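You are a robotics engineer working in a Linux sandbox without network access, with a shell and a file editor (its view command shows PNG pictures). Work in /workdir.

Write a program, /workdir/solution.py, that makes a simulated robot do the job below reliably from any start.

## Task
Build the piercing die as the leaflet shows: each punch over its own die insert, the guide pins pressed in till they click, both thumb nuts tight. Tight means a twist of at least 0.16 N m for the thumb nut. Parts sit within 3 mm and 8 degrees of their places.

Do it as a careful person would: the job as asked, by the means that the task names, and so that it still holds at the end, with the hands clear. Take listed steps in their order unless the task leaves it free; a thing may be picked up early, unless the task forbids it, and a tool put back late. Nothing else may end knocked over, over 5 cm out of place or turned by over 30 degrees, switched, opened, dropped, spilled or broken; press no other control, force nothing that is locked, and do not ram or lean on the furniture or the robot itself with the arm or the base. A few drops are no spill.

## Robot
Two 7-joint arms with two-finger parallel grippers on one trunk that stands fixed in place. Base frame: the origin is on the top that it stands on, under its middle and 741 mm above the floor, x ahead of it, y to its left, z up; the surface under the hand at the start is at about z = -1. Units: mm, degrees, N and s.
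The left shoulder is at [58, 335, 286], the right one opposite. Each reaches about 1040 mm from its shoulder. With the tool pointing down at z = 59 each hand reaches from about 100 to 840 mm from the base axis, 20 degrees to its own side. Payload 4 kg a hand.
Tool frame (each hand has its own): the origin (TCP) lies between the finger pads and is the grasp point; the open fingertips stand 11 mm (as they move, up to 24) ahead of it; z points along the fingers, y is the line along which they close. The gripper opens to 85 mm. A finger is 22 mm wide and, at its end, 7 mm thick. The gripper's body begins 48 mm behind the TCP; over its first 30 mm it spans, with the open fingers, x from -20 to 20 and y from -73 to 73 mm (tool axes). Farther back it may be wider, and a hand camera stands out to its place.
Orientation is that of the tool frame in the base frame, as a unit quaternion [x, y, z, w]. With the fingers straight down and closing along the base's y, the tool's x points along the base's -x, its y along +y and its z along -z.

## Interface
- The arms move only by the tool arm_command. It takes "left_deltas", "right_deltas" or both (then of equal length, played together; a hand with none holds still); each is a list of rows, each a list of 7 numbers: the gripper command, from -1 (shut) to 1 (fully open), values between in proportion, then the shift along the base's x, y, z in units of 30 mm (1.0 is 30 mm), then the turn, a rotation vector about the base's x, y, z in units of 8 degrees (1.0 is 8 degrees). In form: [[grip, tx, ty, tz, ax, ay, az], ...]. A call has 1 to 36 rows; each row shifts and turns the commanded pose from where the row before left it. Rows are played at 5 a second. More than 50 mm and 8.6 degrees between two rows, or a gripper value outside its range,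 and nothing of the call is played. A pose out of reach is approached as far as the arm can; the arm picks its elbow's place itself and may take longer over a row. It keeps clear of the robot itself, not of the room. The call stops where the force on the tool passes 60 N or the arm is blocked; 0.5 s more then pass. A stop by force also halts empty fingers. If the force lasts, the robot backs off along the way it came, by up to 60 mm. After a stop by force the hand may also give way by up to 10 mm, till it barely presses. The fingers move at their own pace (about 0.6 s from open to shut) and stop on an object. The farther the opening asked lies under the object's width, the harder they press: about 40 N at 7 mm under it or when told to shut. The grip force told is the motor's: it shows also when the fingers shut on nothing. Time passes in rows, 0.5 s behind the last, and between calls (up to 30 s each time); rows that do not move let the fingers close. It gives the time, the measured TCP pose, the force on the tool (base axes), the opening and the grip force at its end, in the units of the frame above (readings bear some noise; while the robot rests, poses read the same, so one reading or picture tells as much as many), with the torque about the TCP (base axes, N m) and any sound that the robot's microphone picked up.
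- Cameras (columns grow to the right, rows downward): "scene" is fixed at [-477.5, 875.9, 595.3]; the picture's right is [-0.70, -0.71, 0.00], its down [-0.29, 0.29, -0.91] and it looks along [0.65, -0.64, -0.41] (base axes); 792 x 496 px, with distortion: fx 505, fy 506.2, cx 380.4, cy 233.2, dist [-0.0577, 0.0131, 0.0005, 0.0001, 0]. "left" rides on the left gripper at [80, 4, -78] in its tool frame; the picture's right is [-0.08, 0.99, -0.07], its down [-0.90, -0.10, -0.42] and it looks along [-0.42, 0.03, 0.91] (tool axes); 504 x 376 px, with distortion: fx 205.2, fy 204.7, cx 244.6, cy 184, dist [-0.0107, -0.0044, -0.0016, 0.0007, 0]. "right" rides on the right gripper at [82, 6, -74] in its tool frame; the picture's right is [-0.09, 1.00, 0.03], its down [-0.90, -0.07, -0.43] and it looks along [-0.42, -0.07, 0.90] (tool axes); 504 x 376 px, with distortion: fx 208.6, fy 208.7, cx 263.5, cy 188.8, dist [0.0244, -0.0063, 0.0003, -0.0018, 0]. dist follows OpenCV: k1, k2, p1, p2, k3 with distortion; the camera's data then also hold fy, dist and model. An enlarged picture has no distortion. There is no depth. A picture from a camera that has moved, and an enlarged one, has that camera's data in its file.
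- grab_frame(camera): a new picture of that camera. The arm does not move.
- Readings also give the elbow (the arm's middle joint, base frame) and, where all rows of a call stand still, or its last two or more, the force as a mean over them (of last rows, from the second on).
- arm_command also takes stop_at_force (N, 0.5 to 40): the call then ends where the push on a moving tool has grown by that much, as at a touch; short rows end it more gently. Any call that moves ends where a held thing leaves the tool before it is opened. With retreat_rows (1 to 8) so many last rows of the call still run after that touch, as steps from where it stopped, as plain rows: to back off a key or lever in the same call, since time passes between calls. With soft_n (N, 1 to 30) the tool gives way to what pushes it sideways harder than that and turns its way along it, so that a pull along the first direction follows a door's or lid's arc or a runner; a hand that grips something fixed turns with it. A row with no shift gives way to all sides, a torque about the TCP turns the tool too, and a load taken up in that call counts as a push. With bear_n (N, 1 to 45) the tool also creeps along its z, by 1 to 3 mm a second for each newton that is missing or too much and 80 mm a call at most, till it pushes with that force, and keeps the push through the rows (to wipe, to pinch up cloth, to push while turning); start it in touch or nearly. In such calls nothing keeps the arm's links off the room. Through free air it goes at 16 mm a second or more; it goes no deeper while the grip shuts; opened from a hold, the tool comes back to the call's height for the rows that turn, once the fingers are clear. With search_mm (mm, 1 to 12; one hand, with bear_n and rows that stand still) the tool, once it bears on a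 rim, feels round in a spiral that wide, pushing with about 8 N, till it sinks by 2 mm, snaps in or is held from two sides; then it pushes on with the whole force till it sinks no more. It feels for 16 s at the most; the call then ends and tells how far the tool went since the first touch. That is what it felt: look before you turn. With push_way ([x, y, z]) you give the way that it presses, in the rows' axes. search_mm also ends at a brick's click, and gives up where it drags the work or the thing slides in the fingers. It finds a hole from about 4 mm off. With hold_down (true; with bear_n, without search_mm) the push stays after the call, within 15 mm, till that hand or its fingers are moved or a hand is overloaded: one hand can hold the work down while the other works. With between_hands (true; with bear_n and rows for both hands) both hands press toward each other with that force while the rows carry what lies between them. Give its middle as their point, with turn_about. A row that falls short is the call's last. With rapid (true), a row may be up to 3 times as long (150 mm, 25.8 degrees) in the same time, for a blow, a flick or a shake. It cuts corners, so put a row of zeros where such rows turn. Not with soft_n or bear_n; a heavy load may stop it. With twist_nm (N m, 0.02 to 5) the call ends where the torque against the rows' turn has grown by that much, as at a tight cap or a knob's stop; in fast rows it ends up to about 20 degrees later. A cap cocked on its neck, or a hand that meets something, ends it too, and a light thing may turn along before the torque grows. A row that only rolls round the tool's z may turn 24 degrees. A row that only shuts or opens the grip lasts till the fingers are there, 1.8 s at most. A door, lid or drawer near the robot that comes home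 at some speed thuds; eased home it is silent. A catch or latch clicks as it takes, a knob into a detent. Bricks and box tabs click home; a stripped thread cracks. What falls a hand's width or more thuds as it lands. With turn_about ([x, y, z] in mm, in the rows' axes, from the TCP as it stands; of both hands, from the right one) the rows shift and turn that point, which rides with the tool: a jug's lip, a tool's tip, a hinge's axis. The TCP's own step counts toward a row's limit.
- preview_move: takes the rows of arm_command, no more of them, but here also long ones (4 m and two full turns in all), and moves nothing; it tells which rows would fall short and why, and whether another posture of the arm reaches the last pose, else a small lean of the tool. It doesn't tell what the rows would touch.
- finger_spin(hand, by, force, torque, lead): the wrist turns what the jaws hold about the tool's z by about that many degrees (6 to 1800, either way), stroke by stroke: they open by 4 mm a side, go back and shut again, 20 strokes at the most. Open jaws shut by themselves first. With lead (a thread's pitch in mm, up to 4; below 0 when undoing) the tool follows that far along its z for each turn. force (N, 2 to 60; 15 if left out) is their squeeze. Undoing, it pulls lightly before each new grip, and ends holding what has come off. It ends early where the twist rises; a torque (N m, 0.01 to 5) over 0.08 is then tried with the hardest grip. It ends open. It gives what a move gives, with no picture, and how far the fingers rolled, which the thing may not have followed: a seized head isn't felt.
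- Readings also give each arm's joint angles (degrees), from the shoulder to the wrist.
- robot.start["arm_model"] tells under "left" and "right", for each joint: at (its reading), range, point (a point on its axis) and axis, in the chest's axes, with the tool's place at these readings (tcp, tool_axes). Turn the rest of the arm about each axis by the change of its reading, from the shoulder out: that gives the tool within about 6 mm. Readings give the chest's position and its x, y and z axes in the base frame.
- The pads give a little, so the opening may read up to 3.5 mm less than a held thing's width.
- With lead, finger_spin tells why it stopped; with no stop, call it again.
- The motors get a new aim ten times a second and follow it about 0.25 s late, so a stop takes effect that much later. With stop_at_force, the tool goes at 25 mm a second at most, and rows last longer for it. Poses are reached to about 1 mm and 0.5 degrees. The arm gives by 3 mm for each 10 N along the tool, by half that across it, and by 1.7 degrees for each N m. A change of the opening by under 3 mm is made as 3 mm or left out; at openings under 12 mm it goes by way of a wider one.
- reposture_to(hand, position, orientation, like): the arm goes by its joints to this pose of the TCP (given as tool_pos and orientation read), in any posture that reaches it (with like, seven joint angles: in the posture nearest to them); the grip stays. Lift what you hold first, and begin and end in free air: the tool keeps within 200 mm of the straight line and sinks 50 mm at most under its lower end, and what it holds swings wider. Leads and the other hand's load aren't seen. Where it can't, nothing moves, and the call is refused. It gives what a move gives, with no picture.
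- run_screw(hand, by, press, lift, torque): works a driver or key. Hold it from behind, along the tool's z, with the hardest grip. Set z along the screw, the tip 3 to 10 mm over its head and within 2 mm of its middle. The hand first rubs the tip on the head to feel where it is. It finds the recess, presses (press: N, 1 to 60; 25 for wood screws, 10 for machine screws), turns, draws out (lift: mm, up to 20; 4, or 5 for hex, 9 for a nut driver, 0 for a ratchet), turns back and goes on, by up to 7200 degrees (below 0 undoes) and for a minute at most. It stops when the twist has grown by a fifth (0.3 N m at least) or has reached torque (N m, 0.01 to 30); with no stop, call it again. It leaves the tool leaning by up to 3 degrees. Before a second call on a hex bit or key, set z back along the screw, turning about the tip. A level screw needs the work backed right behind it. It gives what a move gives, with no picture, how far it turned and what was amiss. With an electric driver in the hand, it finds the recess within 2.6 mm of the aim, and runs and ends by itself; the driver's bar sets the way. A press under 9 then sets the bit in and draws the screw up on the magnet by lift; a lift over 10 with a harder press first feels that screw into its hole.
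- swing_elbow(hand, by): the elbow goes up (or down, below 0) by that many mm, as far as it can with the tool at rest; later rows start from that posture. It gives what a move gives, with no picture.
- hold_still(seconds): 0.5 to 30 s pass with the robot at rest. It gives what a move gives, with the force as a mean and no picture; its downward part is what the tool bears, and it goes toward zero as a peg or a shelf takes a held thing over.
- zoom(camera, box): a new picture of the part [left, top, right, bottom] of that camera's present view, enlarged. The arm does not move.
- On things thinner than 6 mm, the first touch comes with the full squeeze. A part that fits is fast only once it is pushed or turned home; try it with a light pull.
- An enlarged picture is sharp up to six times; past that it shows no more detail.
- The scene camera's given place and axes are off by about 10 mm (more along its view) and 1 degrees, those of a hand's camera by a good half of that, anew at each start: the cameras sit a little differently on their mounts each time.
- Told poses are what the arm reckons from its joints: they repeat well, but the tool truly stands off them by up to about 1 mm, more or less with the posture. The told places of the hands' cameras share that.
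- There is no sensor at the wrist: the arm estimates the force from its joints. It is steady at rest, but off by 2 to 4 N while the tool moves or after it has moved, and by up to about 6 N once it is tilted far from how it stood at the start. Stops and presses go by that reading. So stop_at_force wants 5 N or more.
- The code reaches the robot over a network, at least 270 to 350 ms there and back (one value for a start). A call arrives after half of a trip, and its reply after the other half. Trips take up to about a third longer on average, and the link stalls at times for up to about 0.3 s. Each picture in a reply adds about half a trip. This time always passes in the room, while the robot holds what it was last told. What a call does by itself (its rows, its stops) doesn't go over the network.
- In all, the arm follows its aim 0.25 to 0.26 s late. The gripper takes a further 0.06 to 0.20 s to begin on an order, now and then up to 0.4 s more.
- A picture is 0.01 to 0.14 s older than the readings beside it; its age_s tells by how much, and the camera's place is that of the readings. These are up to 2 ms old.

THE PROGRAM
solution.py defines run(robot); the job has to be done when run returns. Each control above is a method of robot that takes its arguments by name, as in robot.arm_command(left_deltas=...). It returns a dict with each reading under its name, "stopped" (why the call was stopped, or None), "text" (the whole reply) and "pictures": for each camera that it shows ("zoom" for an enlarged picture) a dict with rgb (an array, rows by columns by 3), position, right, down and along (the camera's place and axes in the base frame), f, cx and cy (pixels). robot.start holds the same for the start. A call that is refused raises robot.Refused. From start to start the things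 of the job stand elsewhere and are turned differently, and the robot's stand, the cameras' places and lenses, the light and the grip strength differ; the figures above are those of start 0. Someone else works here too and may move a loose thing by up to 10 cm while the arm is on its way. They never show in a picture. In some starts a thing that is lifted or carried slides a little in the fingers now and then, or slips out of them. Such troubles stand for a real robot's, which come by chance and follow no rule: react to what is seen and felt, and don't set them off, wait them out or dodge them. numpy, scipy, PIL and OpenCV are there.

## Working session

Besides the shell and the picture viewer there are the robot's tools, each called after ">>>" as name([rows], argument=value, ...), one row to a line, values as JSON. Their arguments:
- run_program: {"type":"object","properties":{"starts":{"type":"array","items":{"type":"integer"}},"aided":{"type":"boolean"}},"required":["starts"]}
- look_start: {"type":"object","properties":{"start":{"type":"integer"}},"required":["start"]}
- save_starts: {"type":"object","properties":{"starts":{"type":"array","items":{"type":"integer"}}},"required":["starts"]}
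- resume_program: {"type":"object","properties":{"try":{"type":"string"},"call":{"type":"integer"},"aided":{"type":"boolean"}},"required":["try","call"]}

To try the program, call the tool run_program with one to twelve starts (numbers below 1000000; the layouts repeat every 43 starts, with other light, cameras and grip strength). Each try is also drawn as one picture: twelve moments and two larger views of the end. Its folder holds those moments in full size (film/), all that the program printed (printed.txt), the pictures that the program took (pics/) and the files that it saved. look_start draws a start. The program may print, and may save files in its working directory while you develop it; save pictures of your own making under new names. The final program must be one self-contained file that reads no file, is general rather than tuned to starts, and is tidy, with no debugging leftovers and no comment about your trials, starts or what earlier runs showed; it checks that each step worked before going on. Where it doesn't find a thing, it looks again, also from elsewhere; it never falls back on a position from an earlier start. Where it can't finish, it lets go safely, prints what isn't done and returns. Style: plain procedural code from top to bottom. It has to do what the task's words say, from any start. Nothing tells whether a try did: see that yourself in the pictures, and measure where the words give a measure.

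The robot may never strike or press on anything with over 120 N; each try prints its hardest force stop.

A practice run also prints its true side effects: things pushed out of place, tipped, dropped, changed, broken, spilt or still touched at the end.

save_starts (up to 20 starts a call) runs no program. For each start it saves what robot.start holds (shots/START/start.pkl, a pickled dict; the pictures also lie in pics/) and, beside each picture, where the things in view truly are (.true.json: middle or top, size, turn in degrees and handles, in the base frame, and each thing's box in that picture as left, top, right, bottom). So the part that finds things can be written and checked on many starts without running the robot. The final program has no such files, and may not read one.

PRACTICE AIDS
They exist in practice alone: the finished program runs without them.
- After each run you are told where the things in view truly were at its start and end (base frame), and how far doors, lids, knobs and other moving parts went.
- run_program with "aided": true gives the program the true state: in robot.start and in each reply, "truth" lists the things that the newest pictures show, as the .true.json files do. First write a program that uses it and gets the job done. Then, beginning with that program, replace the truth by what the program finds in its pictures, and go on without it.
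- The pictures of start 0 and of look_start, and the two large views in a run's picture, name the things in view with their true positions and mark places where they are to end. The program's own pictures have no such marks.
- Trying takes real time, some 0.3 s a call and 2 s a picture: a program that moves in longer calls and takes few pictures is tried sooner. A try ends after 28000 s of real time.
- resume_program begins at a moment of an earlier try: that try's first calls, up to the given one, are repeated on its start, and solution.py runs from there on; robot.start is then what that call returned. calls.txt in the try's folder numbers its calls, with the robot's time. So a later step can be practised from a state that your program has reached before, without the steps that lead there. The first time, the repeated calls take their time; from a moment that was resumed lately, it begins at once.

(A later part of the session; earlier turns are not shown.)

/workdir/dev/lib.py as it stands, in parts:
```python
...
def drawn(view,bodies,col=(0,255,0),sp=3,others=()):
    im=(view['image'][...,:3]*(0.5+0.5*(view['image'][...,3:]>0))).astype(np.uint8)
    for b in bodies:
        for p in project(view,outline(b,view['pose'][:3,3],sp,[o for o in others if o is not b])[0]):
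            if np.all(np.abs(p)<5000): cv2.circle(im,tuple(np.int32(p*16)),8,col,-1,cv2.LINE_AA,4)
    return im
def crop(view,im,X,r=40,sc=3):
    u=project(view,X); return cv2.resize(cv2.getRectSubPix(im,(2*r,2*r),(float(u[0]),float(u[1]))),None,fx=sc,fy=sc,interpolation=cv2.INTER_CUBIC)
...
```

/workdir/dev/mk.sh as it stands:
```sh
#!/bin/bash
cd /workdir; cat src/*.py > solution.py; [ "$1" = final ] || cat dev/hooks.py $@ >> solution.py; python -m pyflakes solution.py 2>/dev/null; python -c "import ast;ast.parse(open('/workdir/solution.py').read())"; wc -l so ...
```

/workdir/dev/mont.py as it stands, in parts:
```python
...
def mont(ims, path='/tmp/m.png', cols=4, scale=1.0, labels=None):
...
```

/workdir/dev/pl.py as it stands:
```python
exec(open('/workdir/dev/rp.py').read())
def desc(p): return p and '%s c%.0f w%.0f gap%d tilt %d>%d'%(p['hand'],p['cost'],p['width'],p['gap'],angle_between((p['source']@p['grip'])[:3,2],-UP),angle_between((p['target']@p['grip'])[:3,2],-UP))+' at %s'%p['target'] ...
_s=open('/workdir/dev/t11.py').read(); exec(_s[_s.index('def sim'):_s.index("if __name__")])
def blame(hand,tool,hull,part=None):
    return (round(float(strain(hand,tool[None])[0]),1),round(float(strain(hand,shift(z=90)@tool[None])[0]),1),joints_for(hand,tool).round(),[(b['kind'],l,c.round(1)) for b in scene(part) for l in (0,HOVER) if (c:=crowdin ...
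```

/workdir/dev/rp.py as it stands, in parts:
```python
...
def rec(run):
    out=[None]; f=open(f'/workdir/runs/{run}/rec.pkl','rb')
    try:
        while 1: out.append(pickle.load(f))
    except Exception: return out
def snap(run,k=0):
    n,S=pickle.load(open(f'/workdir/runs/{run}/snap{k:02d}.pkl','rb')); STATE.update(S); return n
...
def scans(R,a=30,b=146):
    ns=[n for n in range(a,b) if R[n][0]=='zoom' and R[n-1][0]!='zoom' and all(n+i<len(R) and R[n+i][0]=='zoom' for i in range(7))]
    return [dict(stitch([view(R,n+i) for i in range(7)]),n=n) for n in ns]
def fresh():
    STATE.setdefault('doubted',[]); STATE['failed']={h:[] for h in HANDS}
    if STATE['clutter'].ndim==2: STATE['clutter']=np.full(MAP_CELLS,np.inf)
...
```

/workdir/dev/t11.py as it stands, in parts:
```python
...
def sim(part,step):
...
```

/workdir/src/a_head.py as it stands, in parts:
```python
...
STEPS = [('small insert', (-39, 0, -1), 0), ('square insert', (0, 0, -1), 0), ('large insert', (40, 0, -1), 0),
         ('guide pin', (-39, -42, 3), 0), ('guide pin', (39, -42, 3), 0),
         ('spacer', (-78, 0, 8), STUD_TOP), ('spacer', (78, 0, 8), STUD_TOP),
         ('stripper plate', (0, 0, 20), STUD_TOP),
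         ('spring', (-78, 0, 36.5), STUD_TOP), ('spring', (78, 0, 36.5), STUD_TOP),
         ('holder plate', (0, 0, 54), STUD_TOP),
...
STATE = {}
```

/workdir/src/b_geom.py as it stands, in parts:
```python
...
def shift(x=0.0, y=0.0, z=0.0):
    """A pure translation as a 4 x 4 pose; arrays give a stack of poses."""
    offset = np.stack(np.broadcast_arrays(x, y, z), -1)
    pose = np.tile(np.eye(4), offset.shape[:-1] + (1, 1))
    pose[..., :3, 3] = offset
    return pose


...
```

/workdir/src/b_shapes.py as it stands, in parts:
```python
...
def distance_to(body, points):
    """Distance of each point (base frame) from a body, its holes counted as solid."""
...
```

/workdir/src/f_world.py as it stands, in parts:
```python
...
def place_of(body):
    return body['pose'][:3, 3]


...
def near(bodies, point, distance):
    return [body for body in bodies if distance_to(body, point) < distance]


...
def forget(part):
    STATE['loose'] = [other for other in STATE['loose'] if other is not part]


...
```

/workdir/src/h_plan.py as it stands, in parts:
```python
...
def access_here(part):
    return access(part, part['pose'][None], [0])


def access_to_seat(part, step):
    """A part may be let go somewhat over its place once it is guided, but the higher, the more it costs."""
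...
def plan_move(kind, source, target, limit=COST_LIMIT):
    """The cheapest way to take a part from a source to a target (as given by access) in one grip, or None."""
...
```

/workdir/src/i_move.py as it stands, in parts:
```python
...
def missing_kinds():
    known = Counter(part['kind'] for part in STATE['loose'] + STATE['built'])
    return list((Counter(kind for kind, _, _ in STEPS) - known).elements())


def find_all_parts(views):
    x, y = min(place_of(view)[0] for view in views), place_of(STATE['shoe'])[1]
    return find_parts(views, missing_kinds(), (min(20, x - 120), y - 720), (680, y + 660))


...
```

>>> run_program(starts=[200,201,202,203,204,205,206,207,208,209,210,211], aided=true)

```text
start 200: the program ran to its end; ended at 207 s after 145 calls; force stops 0; side effects: none; picture: runs/045_start200/film.png
truly, at the start (base frame, mm): die shoe middle [257.0, 113.0, 54.0], turned -60.0 degrees; small round die insert middle [288.0, 602.0, 22.0], turned 103.0 degrees; small round piercing punch middle [259.0, 425.0, 38.0], turned -129.0 degrees; square die insert middle [372.0, 379.0, 10.0], turned 4.0 degrees; square piercing punch middle [422.0, 377.0, 26.0], turned -87.0 degrees; large round die insert middle [344.0, 503.0, 22.0], turned -105.0 degrees; large round piercing punch middle [410.0, 506.0, 38.0], turned -153.0 degrees; pillar spacer middle [250.0, 518.0, 7.0], turned 22.0 degrees; urethane spring middle [513.0, 534.0, 24.0], turned -16.0 degrees; pillar collar middle [202.0, -69.0, 6.0], turned 176.0 degrees; pillar spacer middle [389.0, 635.0, 19.0], turned -96.0 degrees; urethane spring middle [486.0, 614.0, 24.0], turned -53.0 degrees; pillar collar middle [113.0, -178.0, 6.0], turned -180.0 degrees; stripper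 plate middle [467.0, -171.0, 23.0], turned 81.0 degrees; punch holder plate middle [322.0, -178.0, 24.0], turned -103.0 degrees; backing plate middle [393.0, -191.0, 23.0], turned -101.0 degrees
truly, at the end (base frame, mm): die shoe middle [257.0, 113.0, 54.0], turned -60.0 degrees; small round die insert middle [288.0, 602.0, 22.0], turned 103.0 degrees; small round piercing punch middle [259.0, 425.0, 38.0], turned -129.0 degrees; square die insert middle [372.0, 379.0, 10.0], turned 4.0 degrees; square piercing punch middle [422.0, 377.0, 26.0], turned -87.0 degrees; large round die insert middle [344.0, 503.0, 22.0], turned -105.0 degrees; large round piercing punch middle [410.0, 506.0, 38.0], turned -153.0 degrees; pillar spacer middle [250.0, 518.0, 7.0], turned 22.0 degrees; urethane spring middle [513.0, 534.0, 24.0], turned -16.0 degrees; pillar collar middle [202.0, -69.0, 6.0], turned 176.0 degrees; pillar spacer middle [389.0, 635.0, 19.0], turned -96.0 degrees; urethane spring middle [486.0, 614.0, 24.0], turned -53.0 degrees; pillar collar middle [113.0, -178.0, 6.0], turned -180.0 degrees; stripper plate middle [467.0, -171.0, 23.0], turned 81.0 degrees; punch holder plate middle [322.0, -178.0, 24.0], turned -103.0 degrees; backing plate middle [393.0, -191.0, 23.0], turned -101.0 degrees
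missing [] wrong ['<thumb nut [220.0 -146.9 17.0 t0.0 h-0.8] m0.73/741>', '<thumb nut [147.5 -91.8 6.0 t0.0 h-0.1] m0.69/723>', '<guide pin [456.1 406.2 17.5 t90.0 h166.8] m0.68/604>', '<guide pin [442.8 446.5 17.5 t90.0 h-52.7] m0.71/537>'] least 0.68
Stopped: survey only. Not fitted:

start 201: the program ran to its end; ended at 211 s after 145 calls; force stops 0; side effects: none; picture: runs/045_start201/film.png
truly, at the start (base frame, mm): die shoe middle [293.0, -83.0, 53.0], turned -41.0 degrees; small round die insert middle [167.0, 104.0, 9.0], turned -110.0 degrees; small round piercing punch middle [258.0, 352.0, 37.0], turned -118.0 degrees; square die insert middle [271.0, 234.0, 21.0], turned 170.0 degrees; square piercing punch middle [232.0, 142.0, 37.0], turned -8.0 degrees; large round die insert middle [259.0, 110.0, 9.0], turned -64.0 degrees; large round piercing punch middle [329.0, 102.0, 25.0], turned -6.0 degrees; pillar spacer middle [127.0, 169.0, 6.0], turned -6.0 degrees; urethane spring middle [345.0, 298.0, 23.0], turned -85.0 degrees; pillar collar middle [181.0, -559.0, 5.0], turned 67.0 degrees; pillar spacer middle [111.0, 220.0, 6.0], turned -19.0 degrees; urethane spring middle [300.0, 406.0, 11.0], turned 174.0 degrees; pillar collar middle [285.0, -457.0, 17.0], turned -70.0 degrees; stripper plate middle [457.0, -405.0, 22.0], turned 91.0 degrees; punch holder plate middle [377.0, -414.0, 23.0], turned 99.0 degrees; backing plate middle [532.0, -400.0, 22.0], turned -86.0 degrees
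truly, at the end (base frame, mm): die shoe middle [293.0, -83.0, 53.0], turned -41.0 degrees; small round die insert middle [167.0, 104.0, 9.0], turned -110.0 degrees; small round piercing punch middle [258.0, 352.0, 37.0], turned -118.0 degrees; square die insert middle [271.0, 234.0, 21.0], turned 170.0 degrees; square piercing punch middle [232.0, 142.0, 37.0], turned -8.0 degrees; large round die insert middle [259.0, 110.0, 9.0], turned -64.0 degrees; large round piercing punch middle [329.0, 102.0, 25.0], turned -6.0 degrees; pillar spacer middle [127.0, 169.0, 6.0], turned -6.0 degrees; urethane spring middle [345.0, 298.0, 23.0], turned -85.0 degrees; pillar collar middle [181.0, -559.0, 5.0], turned 67.0 degrees; pillar spacer middle [111.0, 220.0, 6.0], turned -19.0 degrees; urethane spring middle [300.0, 406.0, 11.0], turned 174.0 degrees; pillar collar middle [285.0, -457.0, 17.0], turned -70.0 degrees; stripper plate middle [457.0, -405.0, 22.0], turned 91.0 degrees; punch holder plate middle [377.0, -414.0, 23.0], turned 99.0 degrees; backing plate middle [532.0, -400.0, 22.0], turned -86.0 degrees
missing [] wrong ['<thumb nut [208.3 -491.1 4.8 t0.0 h-0.2] m0.69/649>', '<thumb nut [203.6 -311.2 4.8 t0.0 h-0.2] m0.75/561>', '<guide pin [411.5 319.0 16.4 t90.0 h142.6] m0.72/604>', '<guide pin [376.7 361.8 16.4 t90.0 h96.9] m0.68/471>'] least 0.63
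Stopped: survey only. Not fitted:

start 202: the program ran to its end; ended at 266 s after 170 calls; force stops 0; side effects: none; picture: runs/045_start202/film.png
truly, at the start (base frame, mm): die shoe middle [231.0, -87.0, 52.0], turned 149.0 degrees; small round die insert middle [310.0, 344.0, 20.0], turned 12.0 degrees; small round piercing punch middle [141.0, 333.0, 23.0], turned 139.0 degrees; square die insert middle [162.0, 305.0, 20.0], turned 86.0 degrees; square piercing punch middle [300.0, 192.0, 35.0], turned -138.0 degrees; large round die insert middle [226.0, -404.0, 20.0], turned 133.0 degrees; large round piercing punch middle [300.0, 227.0, 35.0], turned -155.0 degrees; pillar spacer middle [105.0, 204.0, 5.0], turned 129.0 degrees; urethane spring middle [166.0, 345.0, 21.0], turned 9.0 degrees; pillar collar middle [176.0, -273.0, 3.0], turned -143.0 degrees; pillar spacer middle [241.0, 313.0, 17.0], turned -60.0 degrees; urethane spring middle [457.0, 330.0, 21.0], turned -143.0 degrees; pillar collar middle [223.0, -317.0, 15.0], turned 133.0 degrees; stripper plate middle [475.0, -370.0, 21.0], turned -83.0 degrees; punch holder plate middle [295.0, -393.0, 22.0], turned -93.0 degrees; backing plate middle [382.0, -372.0, 21.0], turned 97.0 degrees
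truly, at the end (base frame, mm): die shoe middle [231.0, -87.0, 52.0], turned 149.0 degrees; small round die insert middle [310.0, 344.0, 20.0], turned 12.0 degrees; small round piercing punch middle [141.0, 333.0, 23.0], turned 139.0 degrees; square die insert middle [162.0, 305.0, 20.0], turned 86.0 degrees; large round die insert middle [226.0, -404.0, 20.0], turned 133.0 degrees; large round piercing punch middle [300.0, 227.0, 35.0], turned -155.0 degrees; pillar spacer middle [105.0, 204.0, 5.0], turned 129.0 degrees; urethane spring middle [166.0, 345.0, 21.0], turned 9.0 degrees; pillar collar middle [176.0, -273.0, 3.0], turned -143.0 degrees; pillar spacer middle [241.0, 313.0, 17.0], turned -60.0 degrees; urethane spring middle [457.0, 330.0, 21.0], turned -143.0 degrees; pillar collar middle [223.0, -317.0, 15.0], turned 133.0 degrees; stripper plate middle [475.0, -370.0, 21.0], turned -83.0 degrees; punch holder plate middle [295.0, -393.0, 22.0], turned -93.0 degrees; backing plate middle [382.0, -372.0, 21.0], turned 97.0 degrees; guide pin middle [328.0, 449.0, 4.0], turned -65.0 degrees
missing [] wrong ['<thumb nut [299.5 269.3 14.6 t0.0 h-0.7] m0.76/687>', '<thumb nut [147.5 -384.4 3.5 t0.0 h-0.7] m0.66/739>', '<guide pin [476.2 226.8 14.6 t90.0 h-22.0] m0.73/453>', '<guide pin [327.2 450.0 3.5 t90.0 h115.3] m0.66/471>'] least 0.60
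Stopped: survey only. Not fitted:

start 203: the program ran to its end; ended at 210 s after 145 calls; force stops 0; side effects: none; picture: runs/045_start203/film.png
truly, at the start (base frame, mm): die shoe middle [309.0, 14.0, 52.0], turned -42.0 degrees; small round die insert middle [231.0, 212.0, 20.0], turned -21.0 degrees; small round piercing punch middle [313.0, 240.0, 36.0], turned -53.0 degrees; square die insert middle [480.0, 404.0, 20.0], turned 8.0 degrees; square piercing punch middle [274.0, 200.0, 36.0], turned -118.0 degrees; large round die insert middle [218.0, -257.0, 20.0], turned 74.0 degrees; large round piercing punch middle [408.0, 229.0, 36.0], turned 175.0 degrees; pillar spacer middle [170.0, 392.0, 5.0], turned -70.0 degrees; urethane spring middle [532.0, 376.0, 22.0], turned 77.0 degrees; pillar spacer middle [330.0, 206.0, 17.0], turned 60.0 degrees; urethane spring middle [287.0, 287.0, 22.0], turned -86.0 degrees; pillar collar middle [167.0, -314.0, 3.0], turned 125.0 degrees; stripper plate middle [296.0, -387.0, 21.0], turned 81.0 degrees; punch holder plate middle [358.0, -394.0, 22.0], turned 80.0 degrees; backing plate middle [421.0, -401.0, 21.0], turned 83.0 degrees; guide pin middle [493.0, 269.0, 16.0], turned -88.0 degrees
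truly, at the end (base frame, mm): die shoe middle [309.0, 14.0, 52.0], turned -42.0 degrees; small round die insert middle [231.0, 212.0, 20.0], turned -21.0 degrees; small round piercing punch middle [313.0, 240.0, 36.0], turned -53.0 degrees; square die insert middle [480.0, 404.0, 20.0], turned 8.0 degrees; square piercing punch middle [274.0, 200.0, 36.0], turned -118.0 degrees; large round die insert middle [218.0, -257.0, 20.0], turned 74.0 degrees; large round piercing punch middle [408.0, 229.0, 36.0], turned 175.0 degrees; pillar spacer middle [170.0, 392.0, 5.0], turned -70.0 degrees; urethane spring middle [532.0, 376.0, 22.0], turned 77.0 degrees; pillar collar middle [72.0, -411.0, 3.0], turned 6.0 degrees; pillar spacer middle [330.0, 206.0, 17.0], turned 60.0 degrees; urethane spring middle [287.0, 287.0, 22.0], turned -86.0 degrees; pillar collar middle [167.0, -314.0, 3.0], turned 125.0 degrees; stripper plate middle [296.0, -387.0, 21.0], turned 81.0 degrees; punch holder plate middle [358.0, -394.0, 22.0], turned 80.0 degrees; backing plate middle [421.0, -401.0, 21.0], turned 83.0 degrees
missing [] wrong ['<thumb nut [381.2 281.6 15.1 t0.0 h0.6] m0.76/733>', '<thumb nut [107.8 -465.5 4.2 t0.0 h-0.1] m0.67/559>', '<guide pin [389.3 409.6 15.1 t90.0 h-115.6] m0.65/589>'] least 0.65
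Stopped: survey only. Not fitted:

start 204: the program ran to its end; ended at 200 s after 145 calls; force stops 0; side effects: none; picture: runs/045_start204/film.png
truly, at the start (base frame, mm): die shoe middle [295.0, 148.0, 49.0], turned -147.0 degrees; small round die insert middle [263.0, 509.0, 17.0], turned -10.0 degrees; small round piercing punch middle [206.0, 547.0, 20.0], turned 56.0 degrees; square die insert middle [357.0, 356.0, 5.0], turned -137.0 degrees; square piercing punch middle [399.0, 412.0, 32.0], turned 133.0 degrees; large round die insert middle [358.0, 546.0, 17.0], turned 151.0 degrees; large round piercing punch middle [286.0, 362.0, 20.0], turned -21.0 degrees; pillar spacer middle [225.0, 420.0, 14.0], turned -57.0 degrees; urethane spring middle [264.0, 617.0, 18.0], turned -161.0 degrees; pillar collar middle [186.0, -106.0, 4.0], turned -92.0 degrees; pillar spacer middle [180.0, 487.0, 2.0], turned -94.0 degrees; urethane spring middle [524.0, 574.0, 18.0], turned -76.0 degrees; pillar collar middle [87.0, -205.0, 0.0], turned 55.0 degrees; stripper plate middle [381.0, -208.0, 18.0], turned -100.0 degrees; punch holder plate middle [470.0, -210.0, 19.0], turned -113.0 degrees; backing plate middle [290.0, -204.0, 18.0], turned 68.0 degrees
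truly, at the end (base frame, mm): die shoe middle [295.0, 148.0, 49.0], turned -147.0 degrees; small round die insert middle [263.0, 509.0, 17.0], turned -10.0 degrees; small round piercing punch middle [206.0, 547.0, 20.0], turned 56.0 degrees; square die insert middle [357.0, 356.0, 5.0], turned -137.0 degrees; square piercing punch middle [399.0, 412.0, 32.0], turned 133.0 degrees; large round die insert middle [358.0, 546.0, 17.0], turned 151.0 degrees; large round piercing punch middle [286.0, 362.0, 20.0], turned -21.0 degrees; pillar spacer middle [225.0, 420.0, 14.0], turned -57.0 degrees; urethane spring middle [264.0, 617.0, 18.0], turned -161.0 degrees; pillar collar middle [186.0, -106.0, 4.0], turned -92.0 degrees; pillar spacer middle [180.0, 487.0, 2.0], turned -94.0 degrees; urethane spring middle [524.0, 574.0, 18.0], turned -76.0 degrees; pillar collar middle [87.0, -205.0, 0.0], turned 55.0 degrees; stripper plate middle [381.0, -208.0, 18.0], turned -100.0 degrees; punch holder plate middle [470.0, -210.0, 19.0], turned -113.0 degrees; backing plate middle [290.0, -204.0, 18.0], turned 68.0 degrees
missing [] wrong ['<thumb nut [137.6 -118.6 -0.2 t0.0 h-0.4] m0.79/703>', '<thumb nut [118.8 -266.7 -0.2 t0.0 h-0.5] m0.76/492>', '<guide pin [524.3 495.6 11.5 t90.0 h30.9] m0.73/474>', '<guide pin [424.9 619.8 11.5 t90.0 h-61.5] m0.75/436>'] least 0.62
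Stopped: survey only. Not fitted:

start 205: the program ran to its end; ended at 205 s after 145 calls; force stops 0; side effects: none; picture: runs/045_start205/film.png
truly, at the start (base frame, mm): die shoe middle [334.0, -210.0, 52.0], turned -8.0 degrees; square die insert middle [321.0, 82.0, 20.0], turned 150.0 degrees; square piercing punch middle [343.0, 164.0, 35.0], turned 177.0 degrees; large round die insert middle [369.0, 206.0, 20.0], turned -76.0 degrees; large round piercing punch middle [362.0, 90.0, 35.0], turned 138.0 degrees; pillar spacer middle [158.0, 268.0, 5.0], turned 73.0 degrees; urethane spring middle [456.0, 92.0, 21.0], turned 71.0 degrees; pillar collar middle [141.0, -441.0, 3.0], turned -59.0 degrees; urethane spring middle [390.0, 307.0, 21.0], turned -90.0 degrees; pillar collar middle [237.0, -590.0, 15.0], turned -119.0 degrees; stripper plate middle [273.0, -504.0, 21.0], turned 98.0 degrees; punch holder plate middle [434.0, -521.0, 22.0], turned -100.0 degrees; backing plate middle [357.0, -503.0, 21.0], turned 83.0 degrees; guide pin middle [464.0, 240.0, 16.0], turned -113.0 degrees; thumb nut middle [220.0, -356.0, 4.0], turned 116.0 degrees; guide pin middle [424.0, 138.0, 16.0], turned 98.0 degrees
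truly, at the end (base frame, mm): die shoe middle [334.0, -210.0, 52.0], turned -8.0 degrees; square die insert middle [321.0, 82.0, 20.0], turned 150.0 degrees; square piercing punch middle [343.0, 164.0, 35.0], turned 177.0 degrees; large round die insert middle [369.0, 206.0, 20.0], turned -76.0 degrees; large round piercing punch middle [362.0, 90.0, 35.0], turned 138.0 degrees; pillar spacer middle [158.0, 268.0, 5.0], turned 73.0 degrees; urethane spring middle [456.0, 92.0, 21.0], turned 71.0 degrees; pillar collar middle [141.0, -441.0, 3.0], turned -59.0 degrees; urethane spring middle [390.0, 307.0, 21.0], turned -90.0 degrees; pillar collar middle [237.0, -590.0, 15.0], turned -119.0 degrees; stripper plate middle [273.0, -504.0, 21.0], turned 98.0 degrees; punch holder plate middle [434.0, -521.0, 22.0], turned -100.0 degrees; backing plate middle [357.0, -503.0, 21.0], turned 83.0 degrees; guide pin middle [464.0, 240.0, 16.0], turned -113.0 degrees; thumb nut middle [220.0, -356.0, 4.0], turned 116.0 degrees; guide pin middle [424.0, 138.0, 16.0], turned 98.0 degrees
missing [] wrong ['<thumb nut [149.0 -579.5 3.1 t0.0 h0.3] m0.58/558>'] least 0.58
Stopped: survey only. Not fitted:

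start 206: the program ran to its end; ended at 221 s after 146 calls; force stops 0; side effects: none; picture: runs/045_start206/film.png
truly, at the start (base frame, mm): die shoe middle [302.0, 118.0, 45.0], turned -57.0 degrees; small round die insert middle [155.0, 367.0, 1.0], turned -16.0 degrees; small round piercing punch middle [148.0, 512.0, 17.0], turned -115.0 degrees; square die insert middle [274.0, 456.0, 13.0], turned 93.0 degrees; square piercing punch middle [279.0, 297.0, 17.0], turned 173.0 degrees; large round die insert middle [372.0, 440.0, 13.0], turned 25.0 degrees; large round piercing punch middle [280.0, 358.0, 29.0], turned 166.0 degrees; pillar spacer middle [159.0, 469.0, -2.0], turned 173.0 degrees; urethane spring middle [275.0, 572.0, 15.0], turned -140.0 degrees; pillar spacer middle [362.0, 544.0, 10.0], turned -20.0 degrees; urethane spring middle [309.0, 597.0, 3.0], turned 179.0 degrees; stripper plate middle [462.0, -211.0, 14.0], turned 84.0 degrees; punch holder plate middle [346.0, -250.0, 15.0], turned 78.0 degrees; backing plate middle [290.0, -213.0, 14.0], turned 84.0 degrees; guide pin middle [491.0, 467.0, 9.0], turned -126.0 degrees; thumb nut middle [208.0, -143.0, 9.0], turned -96.0 degrees
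truly, at the end (base frame, mm): die shoe middle [302.0, 118.0, 45.0], turned -57.0 degrees; small round die insert middle [155.0, 367.0, 1.0], turned -16.0 degrees; small round piercing punch middle [148.0, 512.0, 17.0], turned -115.0 degrees; square die insert middle [274.0, 456.0, 13.0], turned 93.0 degrees; square piercing punch middle [279.0, 297.0, 17.0], turned 173.0 degrees; large round die insert middle [372.0, 440.0, 13.0], turned 25.0 degrees; large round piercing punch middle [280.0, 358.0, 29.0], turned 166.0 degrees; pillar spacer middle [159.0, 469.0, -2.0], turned 173.0 degrees; urethane spring middle [275.0, 572.0, 15.0], turned -140.0 degrees; pillar spacer middle [362.0, 544.0, 10.0], turned -20.0 degrees; urethane spring middle [309.0, 597.0, 3.0], turned 179.0 degrees; stripper plate middle [462.0, -211.0, 14.0], turned 84.0 degrees; punch holder plate middle [346.0, -250.0, 15.0], turned 78.0 degrees; backing plate middle [290.0, -213.0, 14.0], turned 84.0 degrees; guide pin middle [491.0, 467.0, 9.0], turned -126.0 degrees; thumb nut middle [208.0, -143.0, 9.0], turned -96.0 degrees
missing [] wrong ['<thumb nut [125.2 -98.2 -3.1 t0.0 h-0.6] m0.79/558>', '<guide pin [319.1 531.1 8.5 t90.0 h-116.7] m0.69/627>'] least 0.61
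Stopped: survey only. Not fitted:

start 207: the program ran to its end; ended at 224 s after 145 calls; force stops 0; side effects: none; picture: runs/045_start207/film.png
truly, at the start (base frame, mm): die shoe middle [377.0, 26.0, 54.0], turned 136.0 degrees; small round die insert middle [164.0, 363.0, 10.0], turned 6.0 degrees; small round piercing punch middle [150.0, 275.0, 26.0], turned -36.0 degrees; square die insert middle [412.0, 451.0, 22.0], turned -96.0 degrees; square piercing punch middle [262.0, 258.0, 26.0], turned -74.0 degrees; large round die insert middle [342.0, 368.0, 22.0], turned 78.0 degrees; large round piercing punch middle [341.0, 240.0, 26.0], turned 108.0 degrees; pillar spacer middle [204.0, 359.0, 19.0], turned 98.0 degrees; urethane spring middle [267.0, 411.0, 24.0], turned -69.0 degrees; pillar collar middle [133.0, -189.0, 6.0], turned -153.0 degrees; pillar spacer middle [204.0, 248.0, 7.0], turned -153.0 degrees; urethane spring middle [380.0, 488.0, 24.0], turned 156.0 degrees; pillar collar middle [147.0, -363.0, 6.0], turned -37.0 degrees; stripper plate middle [545.0, -296.0, 23.0], turned 98.0 degrees; punch holder plate middle [475.0, -304.0, 24.0], turned 100.0 degrees; backing plate middle [390.0, -334.0, 23.0], turned 114.0 degrees
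truly, at the end (base frame, mm): die shoe middle [377.0, 26.0, 54.0], turned 136.0 degrees; small round die insert middle [164.0, 363.0, 10.0], turned 6.0 degrees; small round piercing punch middle [150.0, 275.0, 26.0], turned -36.0 degrees; square die insert middle [412.0, 451.0, 22.0], turned -96.0 degrees; square piercing punch middle [262.0, 258.0, 26.0], turned -74.0 degrees; large round die insert middle [342.0, 368.0, 22.0], turned 78.0 degrees; large round piercing punch middle [341.0, 240.0, 26.0], turned 108.0 degrees; pillar spacer middle [204.0, 359.0, 19.0], turned 98.0 degrees; urethane spring middle [267.0, 411.0, 24.0], turned -69.0 degrees; pillar collar middle [133.0, -189.0, 6.0], turned -153.0 degrees; pillar spacer middle [204.0, 248.0, 7.0], turned -153.0 degrees; urethane spring middle [380.0, 488.0, 24.0], turned 156.0 degrees; pillar collar middle [147.0, -363.0, 6.0], turned -37.0 degrees; stripper plate middle [545.0, -296.0, 23.0], turned 98.0 degrees; punch holder plate middle [475.0, -304.0, 24.0], turned 100.0 degrees; backing plate middle [390.0, -334.0, 23.0], turned 114.0 degrees
missing [] wrong ['<thumb nut [202.6 -314.2 5.9 t0.0 h-0.4] m0.79/682>', '<thumb nut [183.7 -236.4 5.9 t0.0 h-0.3] m0.77/742>', '<guide pin [355.6 436.8 20.0 t92.6 h56.5] m0.70/538>', '<guide pin [424.5 295.1 17.9 t90.0 h77.4] m0.74/585>'] least 0.62
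Stopped: survey only. Not fitted:

start 208: the program ran to its end; ended at 214 s after 145 calls; force stops 0; side effects: none; picture: runs/045_start208/film.png
truly, at the start (base frame, mm): die shoe middle [325.0, -205.0, 47.0], turned -60.0 degrees; square die insert middle [288.0, 197.0, 15.0], turned -53.0 degrees; square piercing punch middle [306.0, 125.0, 30.0], turned -76.0 degrees; large round die insert middle [404.0, 98.0, 15.0], turned 86.0 degrees; large round piercing punch middle [337.0, 84.0, 30.0], turned 67.0 degrees; pillar spacer middle [240.0, 229.0, 12.0], turned 26.0 degrees; urethane spring middle [219.0, 166.0, 16.0], turned 112.0 degrees; pillar collar middle [476.0, 181.0, 10.0], turned -156.0 degrees; pillar spacer middle [300.0, -451.0, 12.0], turned 131.0 degrees; urethane spring middle [405.0, 314.0, 16.0], turned 175.0 degrees; stripper plate middle [363.0, -495.0, 16.0], turned 95.0 degrees; punch holder plate middle [540.0, -473.0, 17.0], turned -76.0 degrees; backing plate middle [464.0, -459.0, 16.0], turned -69.0 degrees; guide pin middle [461.0, 257.0, 11.0], turned -106.0 degrees; guide pin middle [514.0, 289.0, 11.0], turned -115.0 degrees; piercing die leaflet middle [644.0, -116.0, 124.0], turned -84.0 degrees
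truly, at the end (base frame, mm): die shoe middle [325.0, -205.0, 47.0], turned -60.0 degrees; square die insert middle [288.0, 197.0, 15.0], turned -53.0 degrees; square piercing punch middle [306.0, 125.0, 30.0], turned -76.0 degrees; large round die insert middle [404.0, 98.0, 15.0], turned 86.0 degrees; large round piercing punch middle [337.0, 84.0, 30.0], turned 67.0 degrees; pillar spacer middle [240.0, 229.0, 12.0], turned 26.0 degrees; urethane spring middle [219.0, 166.0, 16.0], turned 112.0 degrees; pillar collar middle [476.0, 181.0, 10.0], turned -156.0 degrees; pillar spacer middle [300.0, -451.0, 12.0], turned 131.0 degrees; urethane spring middle [405.0, 314.0, 16.0], turned 175.0 degrees; pillar collar middle [230.0, -357.0, -2.0], turned 80.0 degrees; stripper plate middle [363.0, -495.0, 16.0], turned 95.0 degrees; punch holder plate middle [540.0, -473.0, 17.0], turned -76.0 degrees; backing plate middle [464.0, -459.0, 16.0], turned -69.0 degrees; guide pin middle [461.0, 257.0, 11.0], turned -106.0 degrees; thumb nut middle [242.0, -465.0, -1.0], turned 78.0 degrees
missing [] wrong [] least 0.58
Stopped: survey only. Not fitted:

start 209: the program ran to its end; ended at 754 s after 630 calls; force stops 0; side effects: none; picture: runs/045_start209/film.png
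truly, at the start (base frame, mm): die shoe middle [298.0, -80.0, 47.0], turned -85.0 degrees; small round die insert middle [200.0, 423.0, 3.0], turned -150.0 degrees; small round piercing punch middle [340.0, 300.0, 30.0], turned -176.0 degrees; square die insert middle [288.0, 351.0, 15.0], turned -104.0 degrees; square piercing punch middle [257.0, 430.0, 30.0], turned -162.0 degrees; large round die insert middle [186.0, -288.0, 15.0], turned 84.0 degrees; large round piercing punch middle [314.0, 247.0, 30.0], turned -88.0 degrees; pillar spacer middle [182.0, 246.0, 0.0], turned -87.0 degrees; urethane spring middle [406.0, 306.0, 16.0], turned -54.0 degrees; pillar collar middle [-1.0, -223.0, -2.0], turned 18.0 degrees; pillar spacer middle [169.0, 365.0, 0.0], turned -111.0 degrees; urethane spring middle [532.0, 294.0, 16.0], turned 59.0 degrees; pillar collar middle [55.0, -216.0, -2.0], turned -79.0 degrees; stripper plate middle [393.0, -371.0, 16.0], turned 82.0 degrees; punch holder plate middle [334.0, -375.0, 17.0], turned 84.0 degrees; backing plate middle [247.0, -348.0, 16.0], turned 79.0 degrees
truly, at the end (base frame, mm): die shoe middle [298.0, -80.0, 47.0], turned -85.0 degrees; small round die insert middle [200.0, 423.0, 3.0], turned -150.0 degrees; small round piercing punch middle [340.0, 300.0, 30.0], turned -176.0 degrees; square die insert middle [288.0, 351.0, 15.0], turned -104.0 degrees; square piercing punch middle [257.0, 430.0, 30.0], turned -162.0 degrees; large round die insert middle [186.0, -288.0, 15.0], turned 84.0 degrees; large round piercing punch middle [314.0, 247.0, 30.0], turned -88.0 degrees; urethane spring middle [406.0, 306.0, 16.0], turned -54.0 degrees; pillar collar middle [-1.0, -223.0, -2.0], turned 18.0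 degrees; pillar spacer middle [169.0, 365.0, 0.0], turned -111.0 degrees; urethane spring middle [532.0, 294.0, 16.0], turned 59.0 degrees; pillar collar middle [55.0, -216.0, -2.0], turned -79.0 degrees; stripper plate middle [393.0, -371.0, 16.0], turned 82.0 degrees; punch holder plate middle [334.0, -375.0, 17.0], turned 84.0 degrees; backing plate middle [247.0, -348.0, 16.0], turned 79.0 degrees; guide pin middle [505.0, 234.0, 11.0], turned -99.0 degrees
missing [] wrong ['<thumb nut [153.9 -180.0 -1.8 t0.0 h0.1] m0.62/742>', '<thumb nut [351.9 228.2 9.5 t0.0 h0.2] m0.72/555>', '<guide pin [439.5 447.9 11.4 t90.0 h89.8] m0.77/469>', '<guide pin [503.7 233.3 9.5 t90.0 h-111.0] m0.62/459>'] least 0.62
Stopped: survey only. Not fitted:

start 210: the program ran to its end; ended at 210 s after 145 calls; force stops 0; side effects: none; picture: runs/045_start210/film.png
truly, at the start (base frame, mm): die shoe middle [264.0, -141.0, 48.0], turned 104.0 degrees; small round die insert middle [137.0, 208.0, 4.0], turned -12.0 degrees; small round piercing punch middle [226.0, 113.0, 32.0], turned -14.0 degrees; square die insert middle [199.0, 205.0, 16.0], turned 176.0 degrees; square piercing punch middle [250.0, 78.0, 20.0], turned 162.0 degrees; large round die insert middle [339.0, 117.0, 16.0], turned 101.0 degrees; large round piercing punch middle [304.0, 205.0, 32.0], turned -30.0 degrees; pillar spacer middle [213.0, 246.0, 13.0], turned -130.0 degrees; urethane spring middle [482.0, 217.0, 18.0], turned 76.0 degrees; pillar spacer middle [152.0, 78.0, 1.0], turned -147.0 degrees; urethane spring middle [387.0, 229.0, 18.0], turned -13.0 degrees; pillar collar middle [207.0, -331.0, -1.0], turned 84.0 degrees; stripper plate middle [481.0, -437.0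, 17.0], turned 92.0 degrees; punch holder plate middle [313.0, -465.0, 18.0], turned 79.0 degrees; backing plate middle [391.0, -451.0, 17.0], turned 94.0 degrees; guide pin middle [330.0, 325.0, 12.0], turned -13.0 degrees
truly, at the end (base frame, mm): die shoe middle [264.0, -141.0, 48.0], turned 104.0 degrees; small round die insert middle [137.0, 208.0, 4.0], turned -12.0 degrees; small round piercing punch middle [226.0, 113.0, 32.0], turned -14.0 degrees; square die insert middle [199.0, 205.0, 16.0], turned 176.0 degrees; square piercing punch middle [250.0, 78.0, 20.0], turned 162.0 degrees; large round die insert middle [339.0, 117.0, 16.0], turned 101.0 degrees; large round piercing punch middle [304.0, 205.0, 32.0], turned -30.0 degrees; pillar spacer middle [213.0, 246.0, 13.0], turned -130.0 degrees; urethane spring middle [482.0, 217.0, 18.0], turned 76.0 degrees; pillar collar middle [142.0, -454.0, -1.0], turned 69.0 degrees; pillar spacer middle [152.0, 78.0, 1.0], turned -147.0 degrees; urethane spring middle [387.0, 229.0, 18.0], turned -13.0 degrees; pillar collar middle [207.0, -331.0, -1.0], turned 84.0 degrees; stripper plate middle [481.0, -437.0, 17.0], turned 92.0 degrees; punch holder plate middle [313.0, -465.0, 18.0], turned 79.0 degrees; backing plate middle [391.0, -451.0, 17.0], turned 94.0 degrees
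missing [] wrong ['<thumb nut [205.9 -579.6 -0.3 t0.0 h-0.0] m0.75/376>', '<thumb nut [159.4 -401.7 -0.3 t0.0 h0.3] m0.79/559>', '<guide pin [335.8 245.4 11.0 t90.0 h-53.1] m0.59/573>'] least 0.51
Stopped: survey only. Not fitted:

start 211: the program ran to its end; ended at 205 s after 145 calls; force stops 0; side effects: none; picture: runs/045_start211/film.png
truly, at the start (base frame, mm): die shoe middle [295.0, -243.0, 53.0], turned -58.0 degrees; square die insert middle [296.0, 0.0, 9.0], turned -140.0 degrees; square piercing punch middle [255.0, 157.0, 36.0], turned 119.0 degrees; large round die insert middle [183.0, -559.0, 21.0], turned 129.0 degrees; large round piercing punch middle [350.0, -3.0, 24.0], turned -91.0 degrees; pillar spacer middle [514.0, 248.0, 18.0], turned 41.0 degrees; urethane spring middle [433.0, 248.0, 22.0], turned 63.0 degrees; urethane spring middle [222.0, -519.0, 22.0], turned -59.0 degrees; pillar collar middle [252.0, 259.0, 16.0], turned -64.0 degrees; stripper plate middle [455.0, -543.0, 22.0], turned 65.0 degrees; punch holder plate middle [347.0, -546.0, 23.0], turned 83.0 degrees; backing plate middle [267.0, -547.0, 22.0], turned 83.0 degrees; guide pin middle [485.0, 121.0, 17.0], turned 129.0 degrees; thumb nut middle [330.0, 134.0, 17.0], turned -148.0 degrees; guide pin middle [415.0, 34.0, 17.0], turned 125.0 degrees; thumb nut middle [157.0, -424.0, 5.0], turned -121.0 degrees
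truly, at the end (base frame, mm): die shoe middle [295.0, -243.0, 53.0], turned -58.0 degrees; square die insert middle [296.0, 0.0, 9.0], turned -140.0 degrees; square piercing punch middle [255.0, 157.0, 36.0], turned 119.0 degrees; large round die insert middle [183.0, -559.0, 21.0], turned 129.0 degrees; large round piercing punch middle [350.0, -3.0, 24.0], turned -91.0 degrees; pillar spacer middle [514.0, 248.0, 18.0], turned 41.0 degrees; urethane spring middle [433.0, 248.0, 22.0], turned 63.0 degrees; pillar collar middle [69.0, -455.0, 4.0], turned 46.0 degrees; urethane spring middle [222.0, -519.0, 22.0], turned -59.0 degrees; pillar collar middle [252.0, 259.0, 16.0], turned -64.0 degrees; stripper plate middle [455.0, -543.0, 22.0], turned 65.0 degrees; punch holder plate middle [347.0, -546.0, 23.0], turned 83.0 degrees; backing plate middle [267.0, -547.0, 22.0], turned 83.0 degrees; guide pin middle [485.0, 121.0, 17.0], turned 129.0 degrees; thumb nut middle [330.0, 134.0, 17.0], turned -148.0 degrees; guide pin middle [415.0, 34.0, 17.0], turned 125.0 degrees
missing [] wrong [] least 0.54
Stopped: survey only. Not fitted:
```

```bash
cd /workdir; sed -n '/^def sim/,/^if __name__/p' dev/t11.py; cat > dev/feas.py <<'E'
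exec(open('/workdir/dev/pl.py').read())
for run in sys.argv[1:]:
    snap(run,0); fresh(); STATE['robot']=None; out=[]
    for step in STEPS:
        part=min((p for p in STATE['loose'] if p['kind']==step[0]),key=lambda p:distance_to(STATE['shoe'],place_of(p)))
        here=access_here(part); seat=access_to_seat(part,step); p=plan_move(step[0],here,seat)
        if not p or p['cost']>45:
            q=plan_move(step[0],here,here,200)
            if not q or q['cost']>40: out.append('%s %s direct %s grip %s'%(step[0],place_of(part).round(),p and round(p['cost']),q and round(q['cost']/2)))
        forget(part); STATE['built'].append(dict(kind=step[0],pose=shift(*step[1])))
    print(run,out,flush=True)
E
(timeout 560 python dev/feas.py 045_start{209,200,201,202,203,204} & timeout 560 python dev/feas.py 045_start{205,206,207,208,210,211}; wait); grep -E "find_parts" runs/045_start209/log.txt | cut -c1-230
```

```text
def sim(part,step):
    out=[]; t=time.time(); kind=step[0]
    for i in range(5):
        seat=access_to_seat(part,step); p=plan_move(kind,access_here(part),seat); g=None
        if not p or p['cost']>27: g=access_to_spot(part,seat,p['cost']-2 if p else np.inf)
        if g:
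            q=plan_move(kind,access_here(part),g); part['pose']=q['target']; d=gap_under(part); part['pose']=shift(z=-d)@part['pose']
            out.append('via t%d +%.0f %s'%(round(angle_between(q['target'][:3,2],UP)),d,desc(q)))
        elif p: out.append(desc(p)); break
        else:
            h,tool,way=plan_shove(part); out.append('SHOVE %s'%way)
            if not h: break
            part['pose']=shift(*0.8*way)@part['pose']
    return ' > '.join(out)+' %.0fs'%(time.time()-t)
if __name__=='__main__':
045_start205 ['guide pin [425. 139.  14.] direct None grip None']
045_start209 []
045_start206 []
045_start200 ['guide pin [443. 446.  17.] direct None grip None']
045_start201 []
045_start207 []
045_start208 []
045_start202 []
045_start210 []
045_start203 []
045_start211 []
045_start204 []
 145  203.1  find_parts (v36 v44 v52 v60) (small insert square insert large insert guide pin) (20 -800.3) (680 579.7) -> ([173.  567.7  -0.8] [ 425.  -422.3   18.5] [ 587.  -626.3   -0.8] [ 149.  -587.3   11.2]) missing ['collar']
 173  263.8  find_parts (v149 v159 v167) (collar) (-7.0 347.7) (353.0 787.7) 0.5 -> ([173.  569.7  -0.8] [ 41.  581.7  -0.8]) missing ['collar']
 199  289.7  find_parts (v177 v185 v193) (collar) (245.0 -642.3) (605.0 -202.3) 0.5 -> ([ 248.  -588.3   11.2] [ 482.  -603.3   11.2] [ 377.  -597.3   11.2] [ 557.  -564.3   -0.8]) missing ['collar']
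 227  317.3  find_parts (v201 v211 v221) (collar) (407.0 -846.3) (767.0 -406.3) 0.5 -> ([ 683.  -441.3   -0.8] [ 680.  -555.3   11.2] [ 764.  -408.3   11.2] [ 764.  -489.3   11.2]) missing ['collar']
 326  431.3  find_parts (v231 v239 v247 v255) (collar) (20 -799.9) (680 580.1) -> ([  35.  -601.9   11.2] [ 155.  -589.9   11.2] [ 587.  -625.9   -0.8] [173.  568.1  -0.8]) missing ['collar']
 355  462.8  find_parts (v329 v339 v349) (collar) (-120 -821.9) (215.0 -381.9) 0.5 -> ([-120.  -383.9   11.2] [ -54.  -593.9   11.2] [  90.  -584.9   11.2]) missing ['collar']
 385  492.2  find_parts (v359 v369 v379) (collar) (-25.0 -809.9) (335.0 -369.9) 0.5 -> ([ -10.  -587.9   11.2] [ 107.  -587.9   -0.8] [ 242.  -593.9   11.2]) missing ['collar']
 415  524.9  find_parts (v389 v399 v409) (collar) (407.0 -845.9) (767.0 -405.9) 0.5 -> ([ 683.  -443.9   -0.8] [ 677.  -554.9   11.2] [ 620.  -626.9   11.2] [ 764.  -422.9   11.2]) missing ['collar']
 630  750.5  find_parts (v419 v427 v435 v443) (collar) (-123.3 -799.6) (680 580.4) -> () missing []
```

```bash
cd /workdir; sed -i 's/(min(20, x - 120), y - 720)/(min(-40, x - 120), y - 720)/' src/i_move.py; cat > /tmp/t7.py <<'E'
exec(open('/workdir/dev/pl.py').read())
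ims=[]
for run,P in (('045_start205',(425,139,14)),('045_start200',(443,446,17))):
    snap(run,0); fresh(); STATE['robot']=None; P=np.array(P,float)
    part=min(STATE['loose'],key=lambda p:np.linalg.norm(place_of(p)-P))
    V=scans(rec(run),30,146); v=min(V,key=lambda v:np.linalg.norm(place_of(v)-P)); ims.append(crop(v,drawn(v,STATE['fixtures'][:1],sp=8),P,90,2))
    print([p['kind'] for p in near(STATE['loose'],P,45)],sim(part,STEPS[3]))
mont(ims,cols=2)
E
python /tmp/t7.py & (cd dev; python - <<'E'
exec(open('/workdir/dev/pl.py').read())
snap('045_start209',0); fresh(); V=scans(rec('045_start209'),30,146); STATE['loose']=[]; print(find_all_parts(V)[:2],missing_kinds())
E
); wait
```

```text
[array([  -4.  , -223.63,   -0.81]), array([ 425.  , -289.63,   22.48])] ['collar']
['spring', 'guide pin'] SHOVE [  0.67 -32.99   0.  ] > via t90 +1 right c13 w26 gap12 tilt 29>14 at [400.   0.] > left c19 w14 gap12 tilt 52>38 at [ 290. -246.] 37s
['guide pin', 'guide pin'] SHOVE [ 6.62 54.6   0.  ] > via t90 +0 left c10 w14 gap12 tilt 29>30 at [440. 120.] > left c18 w14 gap12 tilt 52>38 at [201. 126.] 34s
```

View /tmp/m.png

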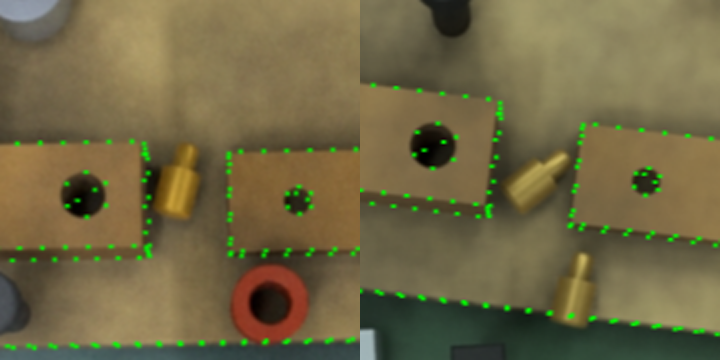

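```bash
cd /workdir; grep -n "min(-40" src/i_move.py; dev/mk.sh; cd dev; timeout 500 python fake.py 2>&1 | tail -1
```

```text
174:    return find_parts(views, missing_kinds(), (min(-40, x - 120), y - 720), (680, y + 660))
2090 solution.py
The die is built.
```

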